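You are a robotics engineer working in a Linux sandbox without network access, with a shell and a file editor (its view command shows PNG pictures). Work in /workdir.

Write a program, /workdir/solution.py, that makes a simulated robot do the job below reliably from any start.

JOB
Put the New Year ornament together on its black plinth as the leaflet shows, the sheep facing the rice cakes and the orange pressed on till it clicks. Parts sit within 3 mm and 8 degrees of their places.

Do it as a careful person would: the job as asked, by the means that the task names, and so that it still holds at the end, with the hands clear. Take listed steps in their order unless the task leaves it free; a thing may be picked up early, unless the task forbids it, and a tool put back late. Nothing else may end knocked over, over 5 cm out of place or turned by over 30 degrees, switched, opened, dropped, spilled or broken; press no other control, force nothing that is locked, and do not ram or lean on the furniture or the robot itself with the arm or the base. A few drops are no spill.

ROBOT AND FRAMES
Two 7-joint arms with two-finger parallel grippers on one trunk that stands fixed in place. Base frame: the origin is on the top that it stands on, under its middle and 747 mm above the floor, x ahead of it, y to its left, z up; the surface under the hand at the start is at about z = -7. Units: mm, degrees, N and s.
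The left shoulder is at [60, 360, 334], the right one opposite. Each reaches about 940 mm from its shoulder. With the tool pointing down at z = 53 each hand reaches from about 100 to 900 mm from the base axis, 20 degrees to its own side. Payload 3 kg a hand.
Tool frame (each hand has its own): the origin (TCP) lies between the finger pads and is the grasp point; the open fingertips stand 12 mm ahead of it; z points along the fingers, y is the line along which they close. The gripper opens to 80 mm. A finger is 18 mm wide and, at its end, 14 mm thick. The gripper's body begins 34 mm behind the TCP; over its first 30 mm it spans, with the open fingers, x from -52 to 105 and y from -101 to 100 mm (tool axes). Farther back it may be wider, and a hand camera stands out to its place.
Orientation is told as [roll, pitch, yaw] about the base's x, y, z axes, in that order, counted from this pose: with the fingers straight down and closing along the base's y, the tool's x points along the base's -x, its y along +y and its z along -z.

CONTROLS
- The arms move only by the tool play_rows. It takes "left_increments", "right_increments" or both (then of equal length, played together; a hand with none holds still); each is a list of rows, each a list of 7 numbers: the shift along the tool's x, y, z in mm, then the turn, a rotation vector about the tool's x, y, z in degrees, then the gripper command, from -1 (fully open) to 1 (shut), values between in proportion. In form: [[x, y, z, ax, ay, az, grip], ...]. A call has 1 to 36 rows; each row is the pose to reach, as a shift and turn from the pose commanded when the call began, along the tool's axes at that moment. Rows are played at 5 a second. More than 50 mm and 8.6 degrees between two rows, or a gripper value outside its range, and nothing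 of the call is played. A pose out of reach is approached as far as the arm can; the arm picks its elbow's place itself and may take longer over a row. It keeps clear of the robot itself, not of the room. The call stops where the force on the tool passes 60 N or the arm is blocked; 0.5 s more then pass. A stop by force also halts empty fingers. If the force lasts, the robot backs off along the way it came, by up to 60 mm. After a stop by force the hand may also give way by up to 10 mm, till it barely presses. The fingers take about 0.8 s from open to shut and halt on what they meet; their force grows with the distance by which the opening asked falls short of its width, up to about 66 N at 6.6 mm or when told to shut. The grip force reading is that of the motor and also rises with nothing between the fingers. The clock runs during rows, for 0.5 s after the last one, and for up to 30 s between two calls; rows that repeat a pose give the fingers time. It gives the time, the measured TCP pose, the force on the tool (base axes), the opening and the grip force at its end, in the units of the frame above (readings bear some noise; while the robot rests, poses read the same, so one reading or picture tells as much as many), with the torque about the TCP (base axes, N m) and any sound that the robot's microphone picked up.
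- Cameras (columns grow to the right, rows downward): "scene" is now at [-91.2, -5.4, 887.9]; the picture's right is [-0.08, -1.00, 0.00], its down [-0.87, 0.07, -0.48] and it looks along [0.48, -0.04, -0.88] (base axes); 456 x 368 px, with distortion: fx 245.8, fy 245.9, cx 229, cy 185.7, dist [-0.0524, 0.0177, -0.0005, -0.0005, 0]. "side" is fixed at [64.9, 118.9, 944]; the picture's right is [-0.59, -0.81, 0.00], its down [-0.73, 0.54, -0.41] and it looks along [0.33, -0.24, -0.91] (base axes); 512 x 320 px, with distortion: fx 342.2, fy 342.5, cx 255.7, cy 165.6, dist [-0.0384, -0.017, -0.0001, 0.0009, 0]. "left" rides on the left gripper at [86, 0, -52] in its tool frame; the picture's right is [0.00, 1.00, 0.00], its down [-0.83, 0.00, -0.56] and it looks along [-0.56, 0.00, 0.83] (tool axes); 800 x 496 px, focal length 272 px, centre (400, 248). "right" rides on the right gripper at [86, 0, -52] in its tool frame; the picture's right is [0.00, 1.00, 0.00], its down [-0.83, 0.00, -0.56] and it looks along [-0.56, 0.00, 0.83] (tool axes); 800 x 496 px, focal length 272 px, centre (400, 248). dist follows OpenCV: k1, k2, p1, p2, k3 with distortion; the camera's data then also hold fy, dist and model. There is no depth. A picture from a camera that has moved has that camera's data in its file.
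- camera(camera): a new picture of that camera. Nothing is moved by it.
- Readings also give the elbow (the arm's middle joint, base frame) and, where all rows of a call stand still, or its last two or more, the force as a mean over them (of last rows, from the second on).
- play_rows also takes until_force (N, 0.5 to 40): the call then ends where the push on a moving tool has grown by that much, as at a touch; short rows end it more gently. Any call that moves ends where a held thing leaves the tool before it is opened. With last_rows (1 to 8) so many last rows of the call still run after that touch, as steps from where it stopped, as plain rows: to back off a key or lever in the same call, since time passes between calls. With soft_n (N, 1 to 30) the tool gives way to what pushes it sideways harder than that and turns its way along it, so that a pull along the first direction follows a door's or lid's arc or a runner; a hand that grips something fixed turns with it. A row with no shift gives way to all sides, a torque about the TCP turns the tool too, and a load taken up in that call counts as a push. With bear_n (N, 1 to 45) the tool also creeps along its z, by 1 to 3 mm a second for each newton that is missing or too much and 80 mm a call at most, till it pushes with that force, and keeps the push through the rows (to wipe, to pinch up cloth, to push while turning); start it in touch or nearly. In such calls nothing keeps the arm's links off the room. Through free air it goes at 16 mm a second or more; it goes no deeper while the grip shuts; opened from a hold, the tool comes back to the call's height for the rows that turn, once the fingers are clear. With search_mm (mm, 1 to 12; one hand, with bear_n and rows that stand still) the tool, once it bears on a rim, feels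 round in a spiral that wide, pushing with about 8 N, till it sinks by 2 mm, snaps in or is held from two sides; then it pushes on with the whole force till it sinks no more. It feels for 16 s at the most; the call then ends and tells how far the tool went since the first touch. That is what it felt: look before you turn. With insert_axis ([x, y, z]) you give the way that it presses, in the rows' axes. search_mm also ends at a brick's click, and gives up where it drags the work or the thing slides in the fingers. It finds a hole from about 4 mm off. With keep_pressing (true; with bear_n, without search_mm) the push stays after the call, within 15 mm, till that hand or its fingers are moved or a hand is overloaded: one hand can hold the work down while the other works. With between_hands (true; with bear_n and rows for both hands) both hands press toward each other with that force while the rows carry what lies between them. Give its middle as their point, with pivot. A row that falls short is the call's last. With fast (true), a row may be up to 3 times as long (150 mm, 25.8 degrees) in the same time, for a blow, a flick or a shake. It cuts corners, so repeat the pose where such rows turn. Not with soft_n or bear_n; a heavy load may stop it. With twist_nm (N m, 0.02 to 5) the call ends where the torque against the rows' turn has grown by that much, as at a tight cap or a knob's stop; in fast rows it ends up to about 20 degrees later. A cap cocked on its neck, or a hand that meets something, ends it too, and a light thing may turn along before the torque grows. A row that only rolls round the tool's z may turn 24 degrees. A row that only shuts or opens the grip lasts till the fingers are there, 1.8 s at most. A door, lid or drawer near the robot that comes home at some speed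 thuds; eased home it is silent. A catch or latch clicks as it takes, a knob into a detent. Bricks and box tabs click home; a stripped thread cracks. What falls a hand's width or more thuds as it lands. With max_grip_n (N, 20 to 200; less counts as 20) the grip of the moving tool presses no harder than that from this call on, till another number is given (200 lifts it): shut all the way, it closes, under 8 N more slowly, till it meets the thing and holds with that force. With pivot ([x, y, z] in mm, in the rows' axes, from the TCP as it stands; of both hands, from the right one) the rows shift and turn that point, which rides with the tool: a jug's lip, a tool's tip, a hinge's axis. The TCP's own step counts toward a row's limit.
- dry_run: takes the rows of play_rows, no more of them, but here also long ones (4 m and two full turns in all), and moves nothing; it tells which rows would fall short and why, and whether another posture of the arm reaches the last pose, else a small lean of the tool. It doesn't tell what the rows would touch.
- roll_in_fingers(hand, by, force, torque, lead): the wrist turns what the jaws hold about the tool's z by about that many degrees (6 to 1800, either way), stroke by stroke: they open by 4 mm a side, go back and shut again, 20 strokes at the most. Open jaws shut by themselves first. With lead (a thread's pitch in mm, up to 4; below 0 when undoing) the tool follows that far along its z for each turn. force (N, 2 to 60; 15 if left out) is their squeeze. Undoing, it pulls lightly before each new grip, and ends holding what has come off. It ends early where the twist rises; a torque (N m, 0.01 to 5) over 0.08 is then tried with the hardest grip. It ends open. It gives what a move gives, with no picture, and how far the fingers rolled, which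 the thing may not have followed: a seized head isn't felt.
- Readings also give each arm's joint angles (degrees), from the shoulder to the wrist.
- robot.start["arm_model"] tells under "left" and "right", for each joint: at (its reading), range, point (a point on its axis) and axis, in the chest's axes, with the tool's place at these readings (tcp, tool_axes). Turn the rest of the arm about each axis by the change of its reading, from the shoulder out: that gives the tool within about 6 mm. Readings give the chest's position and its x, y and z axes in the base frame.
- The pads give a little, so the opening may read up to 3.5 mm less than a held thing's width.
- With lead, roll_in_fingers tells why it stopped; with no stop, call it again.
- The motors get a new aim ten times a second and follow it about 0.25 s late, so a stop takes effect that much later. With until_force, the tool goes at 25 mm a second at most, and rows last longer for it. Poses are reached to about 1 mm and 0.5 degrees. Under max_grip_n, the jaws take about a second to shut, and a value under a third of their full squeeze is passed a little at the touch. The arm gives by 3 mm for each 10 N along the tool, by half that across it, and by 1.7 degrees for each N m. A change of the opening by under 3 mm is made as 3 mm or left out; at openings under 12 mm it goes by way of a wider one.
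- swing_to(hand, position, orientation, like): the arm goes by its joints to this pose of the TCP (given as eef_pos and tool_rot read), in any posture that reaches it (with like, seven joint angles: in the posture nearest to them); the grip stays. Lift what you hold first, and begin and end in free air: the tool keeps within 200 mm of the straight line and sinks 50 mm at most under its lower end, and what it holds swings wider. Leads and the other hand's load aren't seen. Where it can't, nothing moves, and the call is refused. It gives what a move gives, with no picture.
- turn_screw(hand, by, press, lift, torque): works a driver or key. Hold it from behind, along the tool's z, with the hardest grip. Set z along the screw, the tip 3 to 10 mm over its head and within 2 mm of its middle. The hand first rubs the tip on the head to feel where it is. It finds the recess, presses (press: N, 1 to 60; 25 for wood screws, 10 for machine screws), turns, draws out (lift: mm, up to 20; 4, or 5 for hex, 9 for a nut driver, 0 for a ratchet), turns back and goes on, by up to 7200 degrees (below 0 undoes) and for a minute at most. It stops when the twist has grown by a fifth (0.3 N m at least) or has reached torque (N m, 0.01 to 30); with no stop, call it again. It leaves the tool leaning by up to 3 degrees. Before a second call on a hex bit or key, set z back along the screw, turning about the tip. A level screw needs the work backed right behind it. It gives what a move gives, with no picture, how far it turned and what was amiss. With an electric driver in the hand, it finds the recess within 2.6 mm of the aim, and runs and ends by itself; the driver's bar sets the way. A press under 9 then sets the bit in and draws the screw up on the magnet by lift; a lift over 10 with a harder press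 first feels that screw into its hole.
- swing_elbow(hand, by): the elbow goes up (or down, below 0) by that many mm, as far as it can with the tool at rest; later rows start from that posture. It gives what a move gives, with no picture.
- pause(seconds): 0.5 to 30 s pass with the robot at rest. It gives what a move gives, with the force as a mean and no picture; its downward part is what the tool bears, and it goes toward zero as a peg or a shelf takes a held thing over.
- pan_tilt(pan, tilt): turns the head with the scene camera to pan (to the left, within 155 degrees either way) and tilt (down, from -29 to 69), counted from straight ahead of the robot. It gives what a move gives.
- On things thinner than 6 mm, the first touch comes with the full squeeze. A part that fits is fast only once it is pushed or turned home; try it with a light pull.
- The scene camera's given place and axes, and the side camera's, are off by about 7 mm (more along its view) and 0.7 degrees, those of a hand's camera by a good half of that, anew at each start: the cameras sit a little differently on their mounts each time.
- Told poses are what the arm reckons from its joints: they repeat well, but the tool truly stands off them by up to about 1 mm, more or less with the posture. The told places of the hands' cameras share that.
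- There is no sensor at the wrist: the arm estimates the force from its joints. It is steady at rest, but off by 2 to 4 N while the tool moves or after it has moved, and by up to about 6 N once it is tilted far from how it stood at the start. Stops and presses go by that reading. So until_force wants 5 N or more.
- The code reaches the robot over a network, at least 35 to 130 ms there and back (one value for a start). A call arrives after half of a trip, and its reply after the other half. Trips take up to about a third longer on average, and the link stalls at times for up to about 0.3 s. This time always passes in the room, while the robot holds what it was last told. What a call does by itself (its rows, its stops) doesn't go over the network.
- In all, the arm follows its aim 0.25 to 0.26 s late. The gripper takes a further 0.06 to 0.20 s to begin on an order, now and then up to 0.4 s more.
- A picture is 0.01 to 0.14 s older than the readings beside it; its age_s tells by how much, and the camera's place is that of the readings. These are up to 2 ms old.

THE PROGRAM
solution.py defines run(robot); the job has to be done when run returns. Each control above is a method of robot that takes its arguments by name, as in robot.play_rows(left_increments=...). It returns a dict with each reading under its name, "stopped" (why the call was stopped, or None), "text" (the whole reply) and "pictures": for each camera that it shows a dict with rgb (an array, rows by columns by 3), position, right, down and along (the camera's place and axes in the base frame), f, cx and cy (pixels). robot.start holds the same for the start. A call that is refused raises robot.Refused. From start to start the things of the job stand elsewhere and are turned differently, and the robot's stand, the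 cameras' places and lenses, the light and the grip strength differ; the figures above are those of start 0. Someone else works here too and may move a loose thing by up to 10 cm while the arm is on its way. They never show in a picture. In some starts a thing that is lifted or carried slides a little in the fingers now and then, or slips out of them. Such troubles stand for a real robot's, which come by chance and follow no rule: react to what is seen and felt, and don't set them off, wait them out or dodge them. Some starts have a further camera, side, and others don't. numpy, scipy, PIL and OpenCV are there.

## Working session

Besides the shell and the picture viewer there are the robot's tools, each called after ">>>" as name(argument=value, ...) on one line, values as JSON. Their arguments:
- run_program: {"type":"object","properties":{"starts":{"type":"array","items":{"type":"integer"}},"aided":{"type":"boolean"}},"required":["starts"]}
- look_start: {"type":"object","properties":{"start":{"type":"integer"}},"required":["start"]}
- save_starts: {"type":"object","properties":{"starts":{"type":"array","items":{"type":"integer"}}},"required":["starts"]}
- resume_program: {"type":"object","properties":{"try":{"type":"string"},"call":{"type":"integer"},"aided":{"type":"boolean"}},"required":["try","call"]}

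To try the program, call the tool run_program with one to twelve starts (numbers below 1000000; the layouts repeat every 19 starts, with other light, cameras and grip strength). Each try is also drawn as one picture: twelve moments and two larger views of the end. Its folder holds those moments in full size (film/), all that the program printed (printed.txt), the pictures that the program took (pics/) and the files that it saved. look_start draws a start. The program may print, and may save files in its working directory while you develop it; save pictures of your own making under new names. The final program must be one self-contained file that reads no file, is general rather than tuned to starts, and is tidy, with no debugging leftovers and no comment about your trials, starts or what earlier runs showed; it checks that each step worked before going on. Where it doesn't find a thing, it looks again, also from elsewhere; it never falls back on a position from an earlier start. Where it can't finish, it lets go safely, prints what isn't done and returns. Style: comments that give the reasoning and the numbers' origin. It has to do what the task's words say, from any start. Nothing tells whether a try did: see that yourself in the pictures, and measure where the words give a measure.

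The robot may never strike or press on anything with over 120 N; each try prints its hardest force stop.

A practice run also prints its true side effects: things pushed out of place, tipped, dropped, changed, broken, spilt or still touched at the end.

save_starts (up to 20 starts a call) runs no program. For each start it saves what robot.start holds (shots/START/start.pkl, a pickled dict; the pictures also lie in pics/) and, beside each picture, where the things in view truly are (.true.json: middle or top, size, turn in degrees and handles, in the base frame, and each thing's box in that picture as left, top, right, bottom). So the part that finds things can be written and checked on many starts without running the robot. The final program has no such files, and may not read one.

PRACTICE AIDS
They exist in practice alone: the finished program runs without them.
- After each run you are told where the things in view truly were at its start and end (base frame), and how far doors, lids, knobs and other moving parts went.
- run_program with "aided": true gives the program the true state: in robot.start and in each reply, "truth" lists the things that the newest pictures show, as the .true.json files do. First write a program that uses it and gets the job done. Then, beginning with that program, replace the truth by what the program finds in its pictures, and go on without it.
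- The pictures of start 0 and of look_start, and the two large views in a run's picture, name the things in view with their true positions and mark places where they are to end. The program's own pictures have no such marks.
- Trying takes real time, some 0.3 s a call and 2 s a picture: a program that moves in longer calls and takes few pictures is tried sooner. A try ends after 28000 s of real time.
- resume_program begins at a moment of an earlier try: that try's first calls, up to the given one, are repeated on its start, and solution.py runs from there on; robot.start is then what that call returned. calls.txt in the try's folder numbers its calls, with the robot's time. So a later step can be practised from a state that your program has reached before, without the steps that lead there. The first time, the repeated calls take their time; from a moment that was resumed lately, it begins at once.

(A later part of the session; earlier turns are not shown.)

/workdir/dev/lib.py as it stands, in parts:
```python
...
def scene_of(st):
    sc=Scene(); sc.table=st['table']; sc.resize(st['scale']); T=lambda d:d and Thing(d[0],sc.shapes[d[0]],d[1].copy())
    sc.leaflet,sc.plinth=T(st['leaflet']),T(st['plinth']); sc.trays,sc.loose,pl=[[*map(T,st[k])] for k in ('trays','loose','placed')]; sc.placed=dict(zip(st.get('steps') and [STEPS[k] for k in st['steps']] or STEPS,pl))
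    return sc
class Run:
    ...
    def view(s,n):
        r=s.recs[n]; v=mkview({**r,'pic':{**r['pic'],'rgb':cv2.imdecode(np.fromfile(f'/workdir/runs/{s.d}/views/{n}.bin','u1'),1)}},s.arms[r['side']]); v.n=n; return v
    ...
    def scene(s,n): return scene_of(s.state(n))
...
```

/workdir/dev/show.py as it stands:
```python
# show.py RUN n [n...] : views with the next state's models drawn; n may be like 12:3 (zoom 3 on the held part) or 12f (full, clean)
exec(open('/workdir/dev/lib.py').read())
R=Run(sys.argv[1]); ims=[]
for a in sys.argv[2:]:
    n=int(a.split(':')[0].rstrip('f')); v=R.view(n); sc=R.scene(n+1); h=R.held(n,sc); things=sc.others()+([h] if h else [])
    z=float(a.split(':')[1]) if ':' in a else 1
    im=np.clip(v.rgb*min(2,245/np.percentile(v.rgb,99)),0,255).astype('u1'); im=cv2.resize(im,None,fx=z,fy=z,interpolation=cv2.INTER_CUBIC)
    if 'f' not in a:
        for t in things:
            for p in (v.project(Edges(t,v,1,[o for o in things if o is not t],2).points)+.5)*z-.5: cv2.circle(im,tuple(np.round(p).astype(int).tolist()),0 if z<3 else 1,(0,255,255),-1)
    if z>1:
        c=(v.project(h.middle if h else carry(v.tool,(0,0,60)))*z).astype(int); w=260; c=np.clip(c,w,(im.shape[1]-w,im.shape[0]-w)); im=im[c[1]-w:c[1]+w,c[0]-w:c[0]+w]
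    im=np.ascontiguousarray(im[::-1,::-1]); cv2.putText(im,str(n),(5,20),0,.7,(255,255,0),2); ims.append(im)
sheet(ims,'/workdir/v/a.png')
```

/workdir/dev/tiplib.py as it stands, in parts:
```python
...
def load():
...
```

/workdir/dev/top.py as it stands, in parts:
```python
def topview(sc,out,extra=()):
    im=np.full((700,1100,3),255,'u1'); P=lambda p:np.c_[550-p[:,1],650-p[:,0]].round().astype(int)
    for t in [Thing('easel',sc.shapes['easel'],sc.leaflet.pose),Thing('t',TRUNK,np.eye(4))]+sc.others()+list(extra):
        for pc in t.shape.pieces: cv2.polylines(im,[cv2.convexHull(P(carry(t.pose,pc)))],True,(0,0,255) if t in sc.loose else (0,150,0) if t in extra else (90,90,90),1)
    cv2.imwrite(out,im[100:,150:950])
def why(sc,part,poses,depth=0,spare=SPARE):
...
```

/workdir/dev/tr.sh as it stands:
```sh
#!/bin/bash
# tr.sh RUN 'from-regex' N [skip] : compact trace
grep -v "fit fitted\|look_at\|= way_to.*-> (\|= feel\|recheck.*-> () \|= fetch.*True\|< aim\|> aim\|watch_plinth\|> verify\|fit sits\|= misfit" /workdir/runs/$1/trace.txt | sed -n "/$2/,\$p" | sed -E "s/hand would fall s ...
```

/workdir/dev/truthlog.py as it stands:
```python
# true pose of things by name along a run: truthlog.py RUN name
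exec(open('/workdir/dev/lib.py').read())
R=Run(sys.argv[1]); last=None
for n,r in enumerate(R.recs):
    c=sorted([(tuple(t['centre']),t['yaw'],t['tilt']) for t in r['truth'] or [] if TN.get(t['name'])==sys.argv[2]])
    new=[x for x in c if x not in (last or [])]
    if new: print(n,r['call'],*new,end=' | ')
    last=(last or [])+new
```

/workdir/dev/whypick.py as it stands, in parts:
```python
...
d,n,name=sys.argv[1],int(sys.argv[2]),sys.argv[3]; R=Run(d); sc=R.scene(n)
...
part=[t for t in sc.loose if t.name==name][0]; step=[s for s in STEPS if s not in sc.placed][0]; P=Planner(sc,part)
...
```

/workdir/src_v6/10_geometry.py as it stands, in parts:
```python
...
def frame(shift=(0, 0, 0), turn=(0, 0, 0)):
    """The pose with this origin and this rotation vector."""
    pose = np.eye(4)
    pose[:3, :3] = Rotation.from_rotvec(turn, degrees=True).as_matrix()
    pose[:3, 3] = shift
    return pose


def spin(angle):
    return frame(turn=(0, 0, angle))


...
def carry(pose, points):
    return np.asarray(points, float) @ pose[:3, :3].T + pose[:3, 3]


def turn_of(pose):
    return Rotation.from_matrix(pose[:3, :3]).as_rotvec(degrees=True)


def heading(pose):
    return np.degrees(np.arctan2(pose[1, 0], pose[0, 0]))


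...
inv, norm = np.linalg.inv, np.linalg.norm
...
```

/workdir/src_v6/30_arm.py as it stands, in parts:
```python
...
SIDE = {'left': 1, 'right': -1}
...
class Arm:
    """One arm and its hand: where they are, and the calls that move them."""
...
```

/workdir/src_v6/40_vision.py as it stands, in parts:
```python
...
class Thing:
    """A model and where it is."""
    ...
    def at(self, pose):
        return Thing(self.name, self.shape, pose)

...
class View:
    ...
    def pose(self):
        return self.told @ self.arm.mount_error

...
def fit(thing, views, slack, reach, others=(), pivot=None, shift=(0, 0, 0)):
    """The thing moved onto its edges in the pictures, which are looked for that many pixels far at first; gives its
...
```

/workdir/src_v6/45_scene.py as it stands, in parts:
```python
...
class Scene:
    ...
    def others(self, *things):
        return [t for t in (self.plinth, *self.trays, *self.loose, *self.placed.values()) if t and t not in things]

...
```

```bash
cd /workdir; W=210 dev/tr.sh 024_start71 '> do sheep' 50; python3 dev/truthlog.py 024_start71 sheep | head -20;  python3 dev/truthlog.py 024_start71 plinth | head
```

```text
 470 116 > do sheep
 475 118 > take sheep[ 378.9 -287.1 2.3 -0.2 0.2 61 ] Pick(right [ 18 -30 0 137 0 73 -43.] grip[ 4.2 0 30 0 0 15 0 ] w20.2)
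 479 118 settle sheep (view115) 0.59 [-0.15 0.06 0.04 0.04 0 -0.07]
 481 118 settle sheep (view115, view116) 0.51 [-0.22 0.22 0.1 0 0 -0.04]
 483 119 play r 9 [-0.6 -0.4 24.9 0.1 -0.1 0.2 0.2] uf8.0 | pos [381.2, -283.2, 32.4] F [-2.6, -1.9, -0.4] gap 32.3 0.1 | 
 484 119 play r 2 [0 0 0 0 0 0 1.] {} | pos [381.2, -283.2, 32.3] F [-2.7, -1.9, -0.5] gap 19.1 61.9 | 
 486 119 = watch_held right view117 -> 0.44 [ 5.08 0.2 29.95 -0.11 -0.14 14.68 0 ]
 486 119 > insert right sheep
 490 120 = watch_held right view118 -> 0.26 [ 4.72 -0.06 30.03 0.11 0 14.8 0 ]
 491 120 = bring right ((0, [193.9 16.2 15.6 3.4 0 0 0 ]), (1.80, [194 15.8 17 3.4 171.7 10.2 0 ]), (2.10, [194 15.9 17.5 3.4 168.7 10.1 0 ]), (2.40, [194 16 18 3.4 165.7 9.9 0 ])) -> [194 16 18 3.4 165.7 9.9 0
 492 120 = watch_held right view119 -> 0.19 [ 4.75 0.01 29.97 -0.04 0.03 14.7 0 ]
 493 120 play r 5 [-5 -5.6 17.8 -0.2 -0.1 -0.3 1 ] uf8.0 | pos [188.9, 23.4, 59.1] F [-0.7, -1.1, -0.8] gap 19.1 62.0 | 
 494 121 = watch_held right view120 -> 0.16 [ 4.77 0.09 29.94 0.02 0.03 14.69 0 ]
 494 121 > lower right [194 16.1 17.5 3.4 165.7 9.9 0 ] 6.48 [7]
 497 121 play r 5 [-2.6 -2.6 9.2 0.2 -0.1 0.1 1 ] uf8.0 | pos [189.1, 23.0, 55.0] F [0.7, -1.3, -0.2] gap 19.1 62.2 | TOUCH 
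 498 122 = watch_held right view121 -> 0.16 [ 4.84 -0.22 29.98 0.25 -0.02 14.69 0 ]
 503 122 play r 6 [-2.4 -2.2 9.7 0.2 -0.1 -0.1 1 ] uf8.0 | pos [187.4, 23.5, 55.3] F [-0.3, -0.7, -0.1] gap 19.1 62.7 | TOUCH 
 504 123 = watch_held right view122 -> 0.17 [ 4.82 0.03 29.93 0.21 0.07 14.67 0 ]
 509 123 play r 6 [-2.5 -2.7 9.6 -0.2 0.3 -0.1 1 ] uf8.0 | pos [190.4, 23.3, 50.6] F [-1.1, -0.7, 0.3] gap 19.1 62.0 | TOUCH 
 510 123 = watch_held right view123 -> 0.21 [ 4.72 0 29.99 0.22 0.1 14.78 0 ]
 514 123 play r 5 [-2.2 -2.4 9.3 -0.1 0.3 0.1 1 ] uf8.0 | pos [188.7, 22.2, 55.1] F [-0.1, -1.5, 1.3] gap 19.1 62.2 | TOUCH 
 515 124 = watch_held right view124 -> 0.16 [ 4.76 -0.08 29.94 0.19 0.03 14.71 0 ]
 520 124 play r 6 [-3 -2.7 9.2 -0.1 -0.2 0 1 ] uf8.0 | pos [190.0, 23.8, 50.6] F [2.3, -1.1, -1.6] gap 19.1 62.1 | TOUCH 
 521 125 = watch_held right view125 -> 0.21 [ 4.79 -0.12 29.96 0.23 0.02 14.7 0 ]
 526 125 play r 6 [-3.5 -2.8 9.2 -0.5 -0.3 0.2 1 ] uf8.0 | pos [187.1, 22.7, 55.1] F [0.6, 1.1, -1.1] gap 19.1 61.8 | TOUCH 
 527 125 = watch_held right view126 -> 0.16 [ 4.92 0.06 30 0.13 0.05 14.64 0 ]
 532 125 play r 6 [-2.5 -1.5 9.8 -0.1 0 0 1 ] uf8.0 | pos [191.2, 23.7, 51.2] F [-3.7, 0.1, 0.0] gap 19.1 61.8 | TOUCH 
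 533 126 = watch_held right view127 -> 0.18 [ 4.63 -0.01 29.92 0.19 0.05 14.68 0 ]
 534 126 < lower -> False 
 538 127 = watch_held right view128 -> 0.26 [ 4.81 0.07 29.99 -0.04 0 14.66 0 ]
 539 127 = bring right ((0, [194 16.3 15.1 3.4 0 0 0 ]), (1.80, [194 15.9 16.5 3.4 171.7 10.2 0 ]), (2.10, [194 16 17 3.4 168.7 10 0 ]), (2.40, [194 16.1 17.5 3.4 165.7 9.9 0 ])) -> [194 16.1 17.5 3.4 165.7 9.9
 540 127 = watch_held right view129 -> 0.19 [ 4.75 -0.11 29.95 0.15 0 14.66 0 ]
 541 128 play r 5 [-3.5 -4.9 17.8 -0.4 0.2 0.5 1 ] uf8.0 | pos [189.6, 22.8, 59.4] F [-0.8, 0.2, -1.4] gap 19.1 61.9 | 
 542 128 = watch_held right view130 -> 0.17 [ 4.76 0.15 29.94 -0.07 0.03 14.7 0 ]
 542 128 > lower right [194.5 16.3 17.3 3.2 165.7 9.4 0 ] 6.48 ((0, 0), (2, 1.30), (-2, -1.30), (2, -1.30), (-2, 1.30))
 546 128 play r 6 [-2.1 -2.6 9.7 -0.2 -0.3 0.1 1 ] uf8.0 | pos [189.0, 23.3, 55.2] F [-1.5, -0.6, -0.7] gap 19.1 62.4 | TOUCH 
 547 129 = watch_held right view131 -> 0.17 [ 4.88 0.17 29.99 -0.05 0.07 14.62 0 ]
 552 129 play r 6 [-2.6 -3.1 9.5 -0.2 0.2 0.3 1 ] uf8.0 | pos [187.6, 21.5, 55.3] F [-0.1, -1.7, -1.9] gap 19.1 61.5 | TOUCH 
 553 130 = watch_held right view132 -> 0.16 [ 4.75 0.06 29.92 0.05 0.02 14.63 0 ]
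 558 130 play r 5 [-2.8 -2 9.1 0.5 -0.2 -0.2 1 ] uf8.0 | pos [191.7, 24.5, 50.8] F [1.1, -0.3, -0.9] gap 19.1 61.6 | TOUCH 
 559 130 = watch_held right view133 -> 0.18 [ 4.67 -0.12 29.92 0.31 0.03 14.75 0 ]
 564 130 play r 6 [-1.6 -3.2 10.1 0 -0.3 0.1 1 ] uf8.0 | pos [186.3, 23.9, 55.5] F [0.3, -0.8, -0.7] gap 19.1 61.9 | TOUCH 
 565 131 = watch_held right view134 -> 0.17 [ 4.85 -0.02 29.95 0.17 0.04 14.68 0 ]
 570 131 play r 6 [-3.3 -2.4 9.6 0 -0.2 -0.3 1 ] uf8.0 | pos [191.6, 23.0, 52.8] F [0.2, -1.0, 1.5] gap 19.1 62.4 | TOUCH 
 571 132 = watch_held right view135 -> 0.16 [ 4.83 0.05 29.97 0.03 0.03 14.68 0 ]
 572 132 < lower -> False 
 576 132 = watch_held right view136 -> 0.26 [ 4.6 0.19 29.94 -0.12 0.06 14.78 0 ]
 577 132 = bring right ((0, [194.5 16.5 14.9 3.2 0 0 0 ]), (1.80, [194.5 16.1 16.3 3.2 171.7 9.7 0 ]), (2.10, [194.5 16.2 16.8 3.2 168.7 9.6 0 ]), (2.40, [194.5 16.3 17.3 3.2 165.7 9.4 0 ])) -> [194.5 16.3 17.3
 578 133 = watch_held right view137 -> 0.17 [ 4.88 -0.15 29.96 0.12 -0.03 14.6 0 ]
 579 133 play r 5 [-3.8 -3.8 17.5 -0.2 -0.2 -0.2 1 ] uf8.0 | pos [189.9, 23.4, 59.8] F [1.3, -2.4, -1.4] gap 19.1 62.2 | 
0 11 ((377.0, -289.0, 20.0), 61.0, 0) | 117 486 ((377.0, -289.0, 51.0), 61.0, 0) | 118 490 ((196.0, 21.0, 185.0), -178.0, 14) | 119 492 ((196.0, 19.0, 63.0), -178.0, 14) | 120 494 ((196.0, 20.0, 44.0), -178.0, 15) | 121 498 ((196.0, 20.0, 40.0), -178.0, 14) | 122 504 ((195.0, 20.0, 40.0), -178.0, 15) | 123 510 ((197.0, 20.0, 36.0), -177.0, 15) | 124 515 ((196.0, 19.0, 40.0), -177.0, 15) | 125 521 ((197.0, 21.0, 36.0), -178.0, 15) | 126 527 ((194.0, 20.0, 40.0), -177.0, 15) | 127 533 ((198.0, 21.0, 36.0), -177.0, 15) | 128 538 ((196.0, 21.0, 149.0), -178.0, 15) | 129 540 ((196.0, 20.0, 63.0), -177.0, 15) | 130 542 ((197.0, 20.0, 44.0), -178.0, 15) |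 131 547 ((196.0, 20.0, 40.0), -178.0, 15) | 132 553 ((195.0, 18.0, 40.0), -178.0, 15) | 133 559 ((199.0, 21.0, 36.0), -178.0, 15) | 134 565 ((194.0, 21.0, 40.0), -177.0, 15) | 135 571 ((199.0, 20.0, 38.0), -178.0, 15) | 136 576 ((197.0, 20.0, 150.0), -177.0, 15) | 137 578 ((196.0, 21.0, 62.0), -178.0, 14) | 138 580 ((197.0, 20.0, 45.0), -178.0, 15) | 139 585 ((197.0, 22.0, 40.0), -178.0, 15) | 140 591 ((194.0, 21.0, 40.0), -178.0, 15) | 141 597 ((201.0, 22.0, 36.0), -178.0, 15) | 142 603 ((197.0, 19.0, 40.0), -178.0, 14) | 143 609 ((197.0, 24.0, 40.0), -178.0, 15) | 144 614 ((330.0, 149.0, 148.0), -177.0, 4) | 145 616 ((331.0, 149.0, 52.0), -177.0, 4) | 146 622 ((331.0, 149.0, 15.0), -177.0, 4) | 147 626 ((331.0, 149.0, 15.0), -177.0, 0) | 154 652 ((330.0, 149.0, 45.0), -177.0, 0) | 155 656 ((198.0, 21.0, 152.0), -177.0, 13) | 156 658 ((197.0, 23.0, 67.0), -177.0, 14) | 157 660 ((200.0, 24.0, 48.0), -178.0, 14) | 158 665 ((200.0, 20.0, 33.0), -178.0, 0) | 0 11 ((269.0, -16.0, 44.0), -177.0, 0) | 105 440 ((268.0, -16.0, 44.0), -177.0, 0) | 126 527 ((267.0, -16.0, 44.0), -177.0, 0) | 141 597 ((271.0, -16.0, 44.0), -178.0, 0) | 143 609 ((271.0, -15.0, 44.0), -178.0, 0) | 
```

```bash
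cd /workdir; export OMP_NUM_THREADS=1; python3 dev/show.py 024_start71 117:3 118:3 120:3 123:3 154:3 157:3
```

```text
(no output)
```

View /workdir/v/a.png

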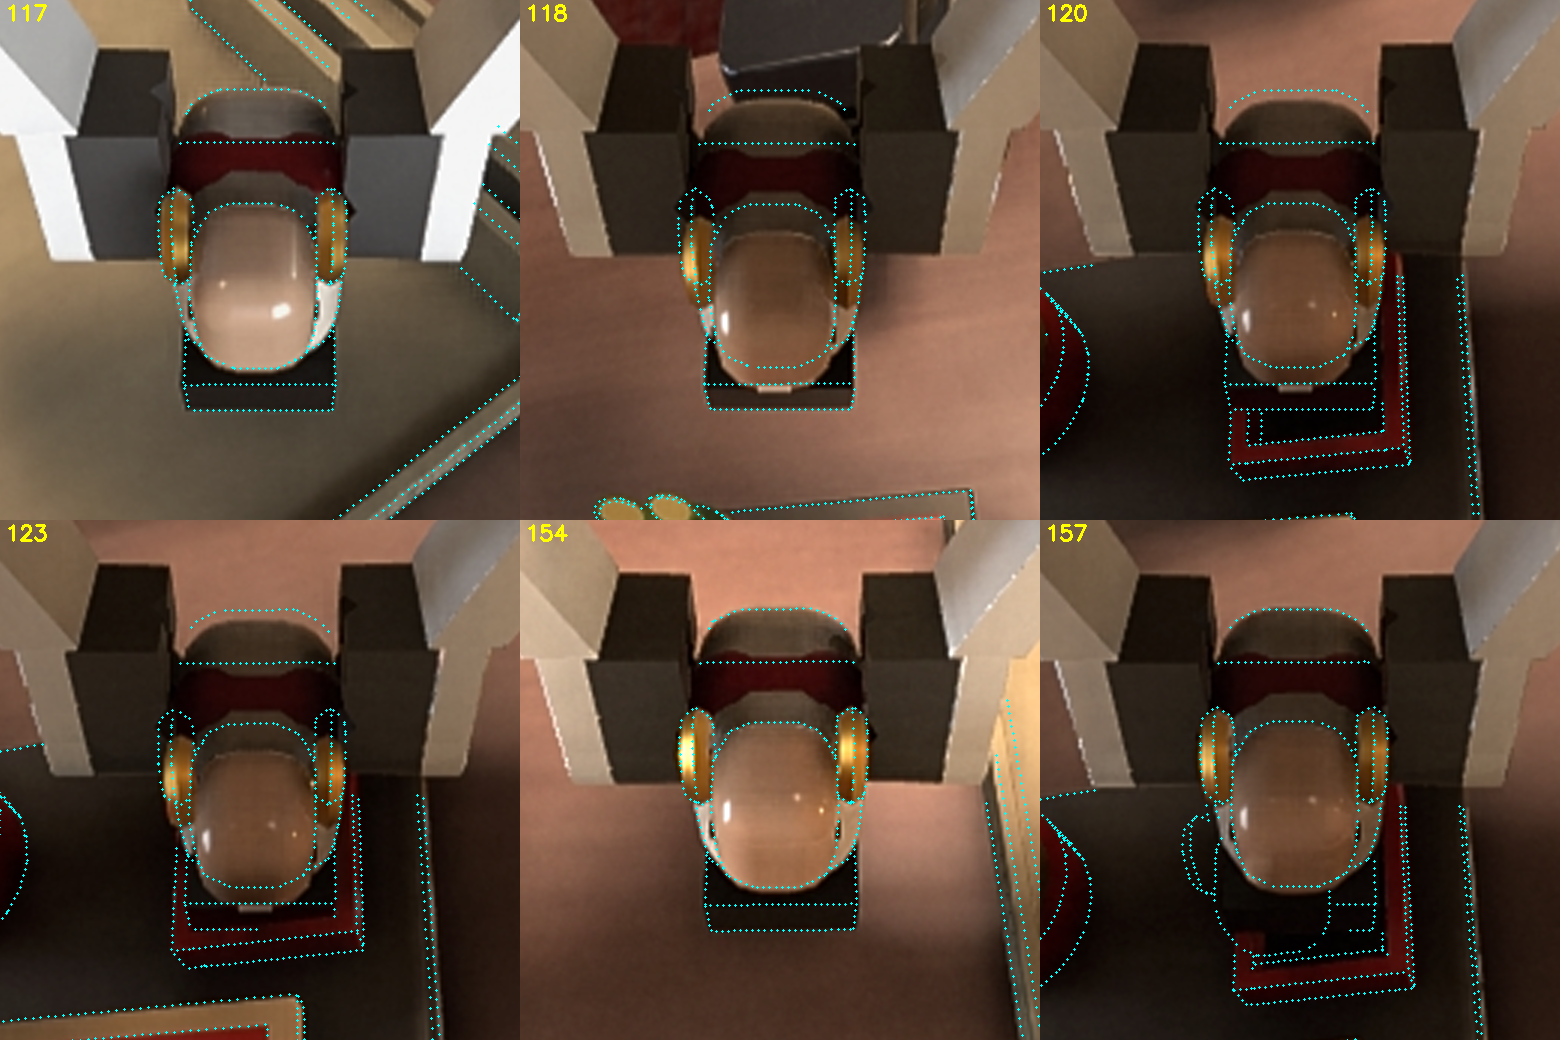

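```bash
cd /workdir; cat dev/heldtest.py; cat dev/whypick.py; sed -n 55,110p dev/lib.py; ls runs/*/views.pkl | wc -l
```

```text
# heldtest.py RUN.. : replays watch_held over every grasp; prints views where truth moved or the estimate is off
exec(open('/workdir/dev/lib.py').read())
import os
S=collections.defaultdict(list); t0=time.time()
for d in sys.argv[1:]:
    R=Run(d); name=None
    for n,r in enumerate(R.recs):
        if not r['held']: name=None; continue
        if not os.path.exists(f'runs/{d}/views/{n}.bin'): continue
        sc=R.scene(n); arm=R.arms[r['side']]
        if name is None:
            name=r['held'][0]; k=0; first=Thing(name,sc.shapes[name],r['held'][1]); held,taken=first,[first.pose]; arm.width=r['gap']
        k+=1
        if k>6: continue
        arm.held,arm.holds=held,taken; v=R.view(n); J=Job.__new__(Job); J.scene=sc
        try: s=J.watch_held(arm,v)
        except Trouble: s=-1
        held,taken=arm.held,arm.holds; arm.held=None
        c=[t for t in r['truth'] or [] if TN.get(t['name'])==name]
        if not c: continue
        t=min(c,key=lambda t:norm(np.array(t['centre'])-r['pose'][:3,3])); loc=carry(inv(r['pose']),t['centre'])
        off=np.array((-3.3-first.shape.middle[0]/sc.scale,0,0))*sc.scale*(name=='sheep'); mid=lambda h:carry(h.pose,h.shape.middle+off)
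        true,err=loc-mid(first),loc-mid(held); S[name].append((s,norm(err)))
        if norm(true)>3 or norm(err)>2.5 or s<0.25: print(d[2:],n,name,'score %.2f'%s,'true',true.round(1),'tilt',t['tilt'],'err',err.round(1),'est tilt %.0f'%angle_between((r['pose']@held.pose)[:3,2],UP),'gap',r['gap'],'BAD'*int(norm(err)>2.5))
for k,v in S.items(): v=np.array(v); print(k,len(v),'score pct',np.percentile(v[v[:,1]<2.5,0],[0,5,25,50]),'bad',(v[:,1]>2.5).sum())
print(time.time()-t0)
# whypick.py RUN view name : why picks finds nothing
exec(open('/workdir/dev/lib.py').read())
d,n,name=sys.argv[1],int(sys.argv[2]),sys.argv[3]; R=Run(d); sc=R.scene(n)
st=pickle.load(open('shots/0/start.pkl','rb')); arms=[Arm(NS(start=st),s) for s in SIDE]
print(arms[0].model.limits)
print([(t.name,t.middle.round()) for t in sc.others()])
if len(sys.argv)>4: x,y,a=map(float,sys.argv[4:7]); sc.loose=[t for t in sc.loose if t.name!=name]+[sc.grounded(sc.new(name).at(frame((x,y,0))@spin(a)))]
part=[t for t in sc.loose if t.name==name][0]; step=[s for s in STEPS if s not in sc.placed][0]; P=Planner(sc,part)
ways=grips(part.name,part.shape,sc.scale); C=collections.Counter()
for arm in arms:
  for g in ways:
    for tool in turned(name,part.pose)[::2]@g.pose:
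        if lean_cost(tool)==np.inf: continue
        key=(arm.side,round(angle_between(tool[:3,2],-UP)))+(() if name in ROUND else (round(unfold(tool)[3]),))
        if P.stance_cost(tool,min(g.width+SPARE,OPEN),part)==np.inf: C[key+('stance',)]+=1; continue
        hover=backed(tool,HOVER); why='nopost'
        for j in P.postures(arm,tool):
            s=arm.model.forward(j)[0]
            way=P.route(arm,j,s,hover,g.width+SPARE)
            if not way:
                a,b=raised(s,0),raised(hover,max(0,190-hover[2,3])); path=line(a,b)+line(b,hover)
                tr=arm.model.follow(j,path,-50)
                if why=='nopost':
                  why='route-flip'
                  if tr is not None:
                    tr=np.array(tr); bad=np.flatnonzero(((tr<arm.model.limits[0]+4)|(tr>arm.model.limits[1]-4)).any(0))
                    why='route-limit%s'%bad if len(bad) else 'route-clear' if min(P.room.arm_clearance(arm,q,p) for q,p in zip(tr,path))<5 else 'route-other'
                continue
            if P.reach(arm,way[1],line(hover,tool)) is None: why='down'; continue
            why='ok'; break
        C[key+(why,)]+=1
for k in sorted(C): print(k,C[k])
        P[:2,3]=np.array(t['centre'][:2])-m[:2]; P[2,3]+=t['foot_top_z'][0]-sc.table if n!='leaflet' else 0
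        if n=='leaflet': P[2,3]=sc.table
        th.pose=P
        if n=='plinth': sc.plinth=th
        elif n=='leaflet': sc.leaflet=th
        elif 'tray' in n: sc.trays.append(th)
        else: sc.loose.append(th)
    return sc
def scene_of(st):
    sc=Scene(); sc.table=st['table']; sc.resize(st['scale']); T=lambda d:d and Thing(d[0],sc.shapes[d[0]],d[1].copy())
    sc.leaflet,sc.plinth=T(st['leaflet']),T(st['plinth']); sc.trays,sc.loose,pl=[[*map(T,st[k])] for k in ('trays','loose','placed')]; sc.placed=dict(zip(st.get('steps') and [STEPS[k] for k in st['steps']] or STEPS,pl))
    return sc
class Run:
    def __init__(s,d):
        s.d=d; s.recs,s.end=pickle.load(open(f'/workdir/runs/{d}/views.pkl','rb')); s.arms={k:FakeArm(k) for k in SIDE}
        for k in SIDE: s.arms[k].mount_error=s.end['mounts'][k]
    def view(s,n):
        r=s.recs[n]; v=mkview({**r,'pic':{**r['pic'],'rgb':cv2.imdecode(np.fromfile(f'/workdir/runs/{s.d}/views/{n}.bin','u1'),1)}},s.arms[r['side']]); v.n=n; return v
    def state(s,n): return s.recs[n]['state'] if n<len(s.recs) else s.end
    def scene(s,n): return scene_of(s.state(n))
    def held(s,n,sc,after=True):
        r=s.recs[n]; h=s.state(n+1)['held'][r['side']][0] if after else None
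        h=h or r['held']
        return h and Thing(h[0],sc.shapes[h[0]],r['pose']@h[1])
77
```

```bash
cd /workdir; export OMP_NUM_THREADS=1 OPENBLAS_NUM_THREADS=1; cat > /tmp/a.py <<'EOF'
exec(open('/workdir/dev/lib.py').read())
R=Run('024_start71')
for n in 117,118,119,120,123:
    r=R.recs[n]; sc=R.scene(n); v=R.view(n); v.held=[]; part=Thing('sheep',sc.shapes['sheep'],R.recs[117]['held'][1]); P=r['pose']; down=-P[2,:3]*(1,0,1)
    for way in 0,3,5:
      out=[]
      for t in -10,-5,0,5,10:
        s,th=fit(part.at(P@frame(down*way,(0,t,0))@part.pose),[v],(3,.7,3,1,6,2),8,sc.others(),P); d=inv(P)@th.pose@inv(part.pose)
        out.append('%.2f %s %.0f'%(s,d[[0,2],3].round(1),turn_of(d)[1]))
      print(n,way,' | '.join(out))
EOF
python3 /tmp/a.py; python3 dev/whypick.py 024_start71 58 orange 2>&1 | tail -30
```

```text
117 0 0.36 [ 0.5 -0.7] -8 | 0.32 [ 0.5 -0.5] -6 | 0.48 [ 1.4 -0.6] -0 | 0.42 [ 0.7 -0.5] 1 | 0.28 [-1.2  0.4] 9
117 3 0.24 [0.3 1.5] -11 | 0.43 [-0.1  1.2] -1 | 0.43 [0. 1.] -0 | 0.44 [-0.   0.9] 0 | 0.29 [-0.5  2.9] 7
117 5 0.23 [0.2 2.9] -5 | 0.37 [-0.4  2.1] -2 | 0.41 [-0.7  1.8] -0 | 0.28 [-0.6  3.1] 7 | 0.27 [-0.6  3.9] 10
118 0 0.35 [0.7 0.7] -11 | 0.40 [0.8 1.3] -4 | 0.34 [-0.7  1.7] -1 | 0.31 [-1.1  1.6] 0 | 0.20 [-1.3  1.3] 5
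118 3 0.35 [0. 2.] -7 | 0.45 [0.7 1.8] -5 | 0.44 [0.7 1.8] -5 | 0.36 [-0.7  2.1] -2 | 0.19 [-2.  3.] 10
118 5 0.43 [0.4 2.3] -5 | 0.42 [-0.1  2.7] -5 | 0.43 [-0.   2.6] -5 | 0.30 [-0.8  5.1] 4 | 0.18 [-1.4  4.8] 8
119 0 0.28 [0.6 0.8] -10 | 0.23 [1.  0.6] -4 | 0.22 [-0.4  1. ] -0 | 0.19 [-0.9  1.4] 3 | 0.19 [-1.5  1.8] 7
119 3 0.29 [-0.1  2. ] -8 | 0.32 [-0.   2.5] -4 | 0.31 [-0.1  2.3] -4 | 0.20 [-1.6  2.8] 3 | 0.18 [-1.6  2.8] 10
119 5 0.30 [-0.5  3.2] -5 | 0.30 [-0.5  3.1] -4 | 0.29 [-0.7  3.5] -3 | 0.24 [-1.1  5.3] 4 | 0.15 [-1.6  4.5] 11
120 0 0.28 [0.5 0.8] -11 | 0.21 [0.8 0.6] -4 | 0.18 [-0.5  1. ] 1 | 0.16 [-1.   1.3] 5 | 0.14 [-0.8  1.5] 8
120 3 0.28 [-0.2  1.6] -10 | 0.29 [0. 2.] -6 | 0.27 [0.1 2. ] -5 | 0.16 [-0.7  2.3] 7 | 0.17 [-0.9  2.5] 11
120 5 0.27 [-0.4  2.1] -8 | 0.28 [-0.6  3.1] -4 | 0.23 [-0.9  4.3] 0 | 0.26 [-1.   5.2] 4 | 0.17 [-1.3  4.5] 9
123 0 0.28 [0.6 0.6] -10 | 0.26 [1.  0.5] -3 | 0.24 [-0.2  0.8] -0 | 0.20 [-1.   0.8] 3 | 0.19 [-1.4  1.6] 7
123 3 0.30 [-0.1  1.8] -7 | 0.32 [0.2 1.9] -6 | 0.29 [0.2 1.8] -3 | 0.21 [-1.4  2.5] 3 | 0.18 [-1.8  2.9] 10
123 5 0.27 [-0.3  2.5] -6 | 0.30 [-0.4  2.8] -4 | 0.29 [-0.7  3.7] -1 | 0.26 [-1.1  4.8] 3 | 0.16 [-1.2  4.5] 11
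[[-164.  -99. -164.    6. -164.  -33. -209.]
 [ 164.   99.  164.  174.  164.  179.  119.]]
[('plinth', array([269., -16.,  44.])), ('screen tray', array([ 365., -234.,    8.])), ('sign tray', array([308., 270.,   8.])), ('sign', array([357., 238.,  32.])), ('sheep', array([ 377., -290.,   21.])), ('screen', array([272., -66.,  68.])), ('bamboo', array([347., -36.,  52.])), ('bamboo', array([194., -45.,  52.])), ('large cake', array([268.,  -5.,  55.])), ('small cake', array([268.,  -5.,  74.]))]
Traceback (most recent call last):
  File "/workdir/dev/whypick.py", line 8, in <module>
    part=[t for t in sc.loose if t.name==name][0]; step=[s for s in STEPS if s not in sc.placed][0]; P=Planner(sc,part)
         ~~~~~~~~~~~~~~~~~~~~~~~~~~~~~~~~~~~~~^^^
IndexError: list index out of range
```

```bash
cd /workdir; export OMP_NUM_THREADS=1 OPENBLAS_NUM_THREADS=1; cat dev/top.py; cat dev/mc.py; R=$(cd runs; ls -d 019_* 02[0124]_* ); (python3 dev/heldtest.py $R > /tmp/held_base.txt 2>&1 &)
```

```text
def topview(sc,out,extra=()):
    im=np.full((700,1100,3),255,'u1'); P=lambda p:np.c_[550-p[:,1],650-p[:,0]].round().astype(int)
    for t in [Thing('easel',sc.shapes['easel'],sc.leaflet.pose),Thing('t',TRUNK,np.eye(4))]+sc.others()+list(extra):
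        for pc in t.shape.pieces: cv2.polylines(im,[cv2.convexHull(P(carry(t.pose,pc)))],True,(0,0,255) if t in sc.loose else (0,150,0) if t in extra else (90,90,90),1)
    cv2.imwrite(out,im[100:,150:950])
def why(sc,part,poses,depth=0,spare=SPARE):
  P=Planner(sc,part); ways=grips(part.name,part.shape,sc.scale); C=collections.Counter()
  for arm in arms:
    for g in ways:
      for pose in poses:
        tool=pose@g.pose
        if lean_cost(tool)==np.inf: continue
        key=(arm.side,round(unfold(tool)[3]),round(np.degrees(np.arcsin(tool[2,0]))))
        if P.stance_cost(tool,min(g.width+spare,OPEN),part.at(pose),depth)==np.inf: continue
        if any(k[:3]==key for k in C): continue
        hover=backed(tool,HOVER); whys=set()
        for j in P.postures(arm,tool):
            s=arm.model.forward(j)[0]
            way=P.route(arm,j,s,hover,g.width+spare)
            if way and P.reach(arm,way[1],line(hover,tool)) is not None: whys.add('OK'); continue
            a,b=raised(s,0),raised(hover,max(0,190-hover[2,3])); path=line(a,b)+line(b,hover)+line(hover,tool)
            tr=arm.model.follow(j,path,-50)
            if tr is None: whys.add('flip'); continue
            tr=np.array(tr); bad=np.flatnonzero(((tr<arm.model.limits[0]+4)|(tr>arm.model.limits[1]-4)).any(0))
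            c=min(P.room.arm_clearance(arm,q,p) for q,p in zip(tr,path))
            whys.add('limit%s'%(bad+1) if len(bad) else 'clear%d'%c if c<5 else 'other')
        C[key+(' '.join(sorted(whys)),)]+=1
  for k in sorted(C): print(k)
# mc.py mode seed n : planner Monte-Carlo. mode part: the step's part is moved; mode plinth: the plinth is moved first
exec(open('/workdir/dev/lib.py').read())
import os
st=pickle.load(open('/workdir/shots/0/start.pkl','rb')); arms=[Arm(NS(start=st),s) for s in SIDE]
F='/workdir/dev/layouts.pkl'
if not os.path.exists(F):
    L={}
    for d in sorted(glob.glob('/workdir/runs/01[2346]_*')):
        R=Run(d.split('/')[-1]); n=[k for k,r in enumerate(R.recs) if r['held']][0]; s=R.state(n-3)
        if len(s['loose'])==8: L[int(d.split('start')[1])%19]=s
    pickle.dump(L,open(F,'wb'))
L=pickle.load(open(F,'rb'))
def free(sc,t,others):
    pts=carry(t.pose,t.shape.cloud[::3]); pts=pts[pts[:,2]>t.bottom+1.5]
    if TRUNK.distance(pts).min()<5 or pts[:,0].min()<90: return False
    for o in others+[Thing('easel',sc.shapes['easel'],sc.leaflet.pose)]:
        if o.shape.distance(carry(inv(o.pose),pts)).min()<1: return False
    return True
def shove(sc,t,rng):
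    for _ in range(50):
        c=t.at(frame(carry(spin(rng.uniform(0,360)),(rng.uniform(45,100),0,0)))@t.pose)
        if free(sc,c,sc.others(t)) and abs(sc.grounded(c).bottom-c.bottom)<2.5: t.pose=c.pose; return True
def solve(sc,step):
    log=''
    for attempt in range(4):
        c=[t for t in sc.loose if t.name==step.name]
        for part in c:
            if next(Planner(sc,part).picks(arms,part,sc.goals(step),step.depth*sc.scale),None):
                sc.loose.remove(part); return log
        pk=None
        for part in c:
            for o,goals in Planner(sc,part).detours(arms,part,step):
                pk=goals and next(Planner(sc,o).picks(arms,o,goals,17,askew=True),None)
                if pk: break
            if pk: break
        if not pk: break
        o.pose=Planner(sc,o).placings(pk.arm,o,pk.grip,goals,17)[0][1]; log+='[%s]'%o.name[:3]
    sc.loose.remove(c[0]); return log+'NONE'
def case(mode,seed):
    rng=np.random.default_rng(seed); S=rng.choice(sorted(L)); sc=scene_of(L[S])
    if mode=='plinth': shove(sc,sc.plinth,rng); return S,sc,STEPS
    k=rng.choice([1,2,3,4,5,7,7])
    for step in STEPS[:k]:
        sc.loose.remove([t for t in sc.loose if t.name==step.name][0]); sc.placed[step]=Thing(step.name,sc.shapes[step.name],sc.seat(step))
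    shove(sc,[t for t in sc.loose if t.name==STEPS[k].name][0],rng); return S,sc,[STEPS[k]]
if __name__=='__main__' and len(sys.argv)>2:
  for seed in eval(sys.argv[2]):
    t0=time.time(); S,sc,steps=case(sys.argv[1],seed); out=[]
    for step in steps:
        at=[t for t in sc.loose if t.name==step.name][0].middle[:2].round(); r=solve(sc,step); sc.placed[step]=Thing(step.name,sc.shapes[step.name],sc.seat(step))
        if r: out.append(f'{step.name} {at} {r}')
    print(seed,'L%d'%S,'plinth',sc.plinth.middle[:2].round(),round(heading(sc.plinth.pose)),'; '.join(out) or 'ok',round(time.time()-t0),flush=True)
```

```bash
cd /workdir; export OMP_NUM_THREADS=1 OPENBLAS_NUM_THREADS=1; cat > /tmp/a.py <<'EOF'
exec(open('/workdir/dev/lib.py').read()); exec(open('/workdir/dev/top.py').read())
st=pickle.load(open('/workdir/shots/0/start.pkl','rb')); arms=[Arm(NS(start=st),s) for s in SIDE]
R=Run('024_start71'); sc=R.scene(57); part=[t for t in sc.loose if t.name=='orange'][0]
topview(sc,'/workdir/v/a.png')
why(sc,part,[part.pose@spin(a) for a in range(0,360,5)])
print('spare 8'); why(sc,part,[part.pose@spin(a) for a in range(0,360,15)],spare=7)
EOF
python3 /tmp/a.py | paste -sd' ' | cut -c1-5000
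```

```text
('left', -111, 30, 'OK') ('left', -111, 45, 'OK') ('left', -106, 30, 'OK') ('left', -106, 45, 'OK') ('right', -111, 30, 'clear1 flip limit[7]') ('right', -111, 45, 'flip limit[1 6 7] limit[6 7]') ('right', -106, 30, 'flip limit[7]') ('right', -106, 45, 'flip') spare 8 ('left', -116, 45, 'OK') ('right', -116, 45, 'flip limit[6]')
```

View /workdir/v/a.png

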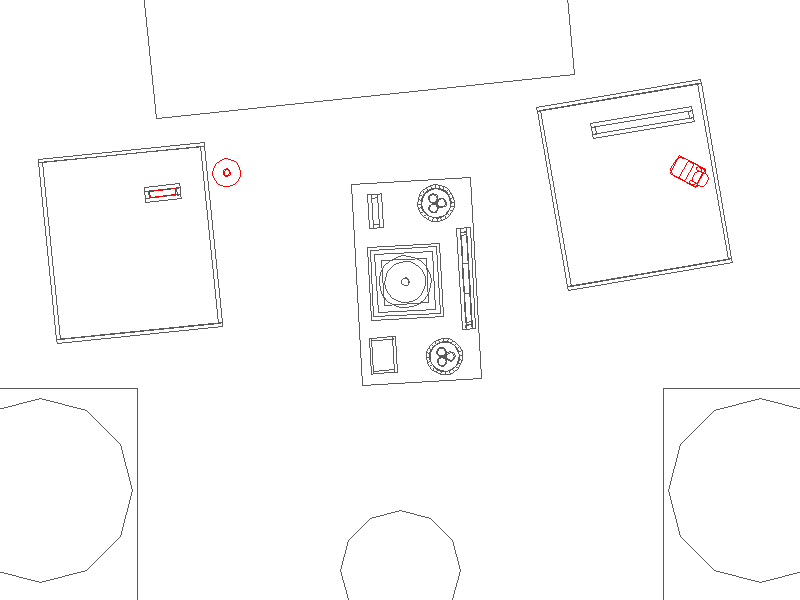

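```bash
cd /workdir; export OMP_NUM_THREADS=1 OPENBLAS_NUM_THREADS=1; cat > /tmp/a.py <<'EOF'
exec(open('/workdir/dev/lib.py').read())
L=pickle.load(open('/workdir/dev/layouts.pkl','rb'))
for k in sorted(L):
    sc=scene_of(L[k]); F=inv(sc.leaflet.pose@spin(90)); f=lambda t,F=F:'%s(%d,%d,%d)'%(t.name[:3],*(F@t.pose)[:2,3],heading(F@t.pose))
    tr={t.name:t for t in sc.trays}
    def rel(t):
        T=min(sc.trays,key=lambda T:norm(T.middle-t.middle)); m=carry(inv(T.pose),t.middle)/sc.scale
        return '%s:%s(%d,%d)%s'%(t.name[:3],T.name[:2],m[0],m[1],'' if t.pose[2,2]>.95 else '*')
    print(k,'leaf(%d,%d,%d)'%(*sc.leaflet.pose[:2,3],heading(sc.leaflet.pose)),f(sc.plinth),f(tr['screen tray']),f(tr['sign tray']),*[rel(t) for t in sc.loose if t.name in('bamboo','orange','sheep')])
EOF
python3 /tmp/a.py
```

```text
0 leaf(592,-44,-82) pli(-244,-20,0) scr(-230,-265,1) sig(-234,225,-88) bam:sc(129,-8) bam:si(108,38) ora:si(-109,-65) she:sc(70,120)
1 leaf(552,99,-82) pli(-336,24,100) scr(-225,-245,-91) sig(-233,242,-87) bam:sc(61,116) bam:si(-105,22) ora:si(121,20) she:sc(-34,16)
2 leaf(570,-104,-93) pli(-283,0,168) scr(-237,-269,-73) sig(-220,249,-102) bam:sc(167,93)* bam:si(-70,-131) ora:si(117,7) she:sc(-112,-1)
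3 leaf(519,-70,-86) pli(-253,28,-154) scr(-211,-179,-89) sig(-222,319,-89) bam:si(106,-46) bam:sc(45,-25) ora:si(108,15) she:sc(105,-11)
4 leaf(567,-71,-100) pli(-258,25,174) scr(-218,-289,-75) sig(-230,223,-87) bam:sc(45,13) bam:si(-106,-106) ora:si(-88,120) she:sc(72,-78)
7 leaf(564,-28,-82) pli(-283,48,165) scr(-244,-298,-109) sig(-219,250,-101) bam:sc(-164,-4) bam:si(-69,10) ora:si(-42,-117) she:sc(-135,-68)
9 leaf(550,-36,-90) pli(-299,-17,103) scr(-240,-252,-94) sig(-222,246,-89) bam:sc(108,-63) bam:si(-37,15) ora:si(-40,73) she:sc(-38,21)
11 leaf(586,-58,-87) pli(-305,22,79) scr(-227,-300,-93) sig(-230,251,-88) bam:si(-105,-46) bam:sc(5,126) ora:si(-46,-24) she:sc(25,-6)
12 leaf(518,5,-84) pli(-257,11,-132) scr(-233,-270,-104) sig(-219,248,-101) bam:sc(45,28) bam:si(-11,-120) ora:si(-106,68) she:sc(-63,-125)
13 leaf(563,-66,-87) pli(-323,3,-147) scr(-237,-298,-96) sig(-218,227,-91) bam:sc(-155,47) bam:si(-123,-3) ora:si(-37,60) she:sc(36,-69)
14 leaf(552,45,-83) pli(-288,-29,176) scr(-215,-256,-86) sig(-219,249,-90) bam:sc(-111,97) bam:si(-106,-5) ora:si(110,65) she:sc(61,2)
15 leaf(575,16,-94) pli(-303,3,1) scr(-204,-288,3) sig(-239,215,3) bam:sc(107,-2) bam:si(113,37) ora:si(-109,58) she:sc(-119,75)
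16 leaf(542,72,-107) pli(-258,-35,34) scr(-230,-270,-91) sig(-240,193,-90) bam:si(-131,12) bam:sc(127,-32) ora:si(-57,124) she:sc(-8,9)
17 leaf(528,-66,-86) pli(-219,-22,110) scr(-229,-265,-91) sig(-238,221,-96) bam:sc(9,23) bam:si(-131,30) ora:si(-17,-48) she:sc(125,-53)*
18 leaf(579,-74,-77) pli(-289,11,90) scr(-222,-267,-97) sig(-222,254,-101) bam:si(-57,-117) bam:sc(12,-56) ora:si(-47,-7) she:sc(64,13)
```

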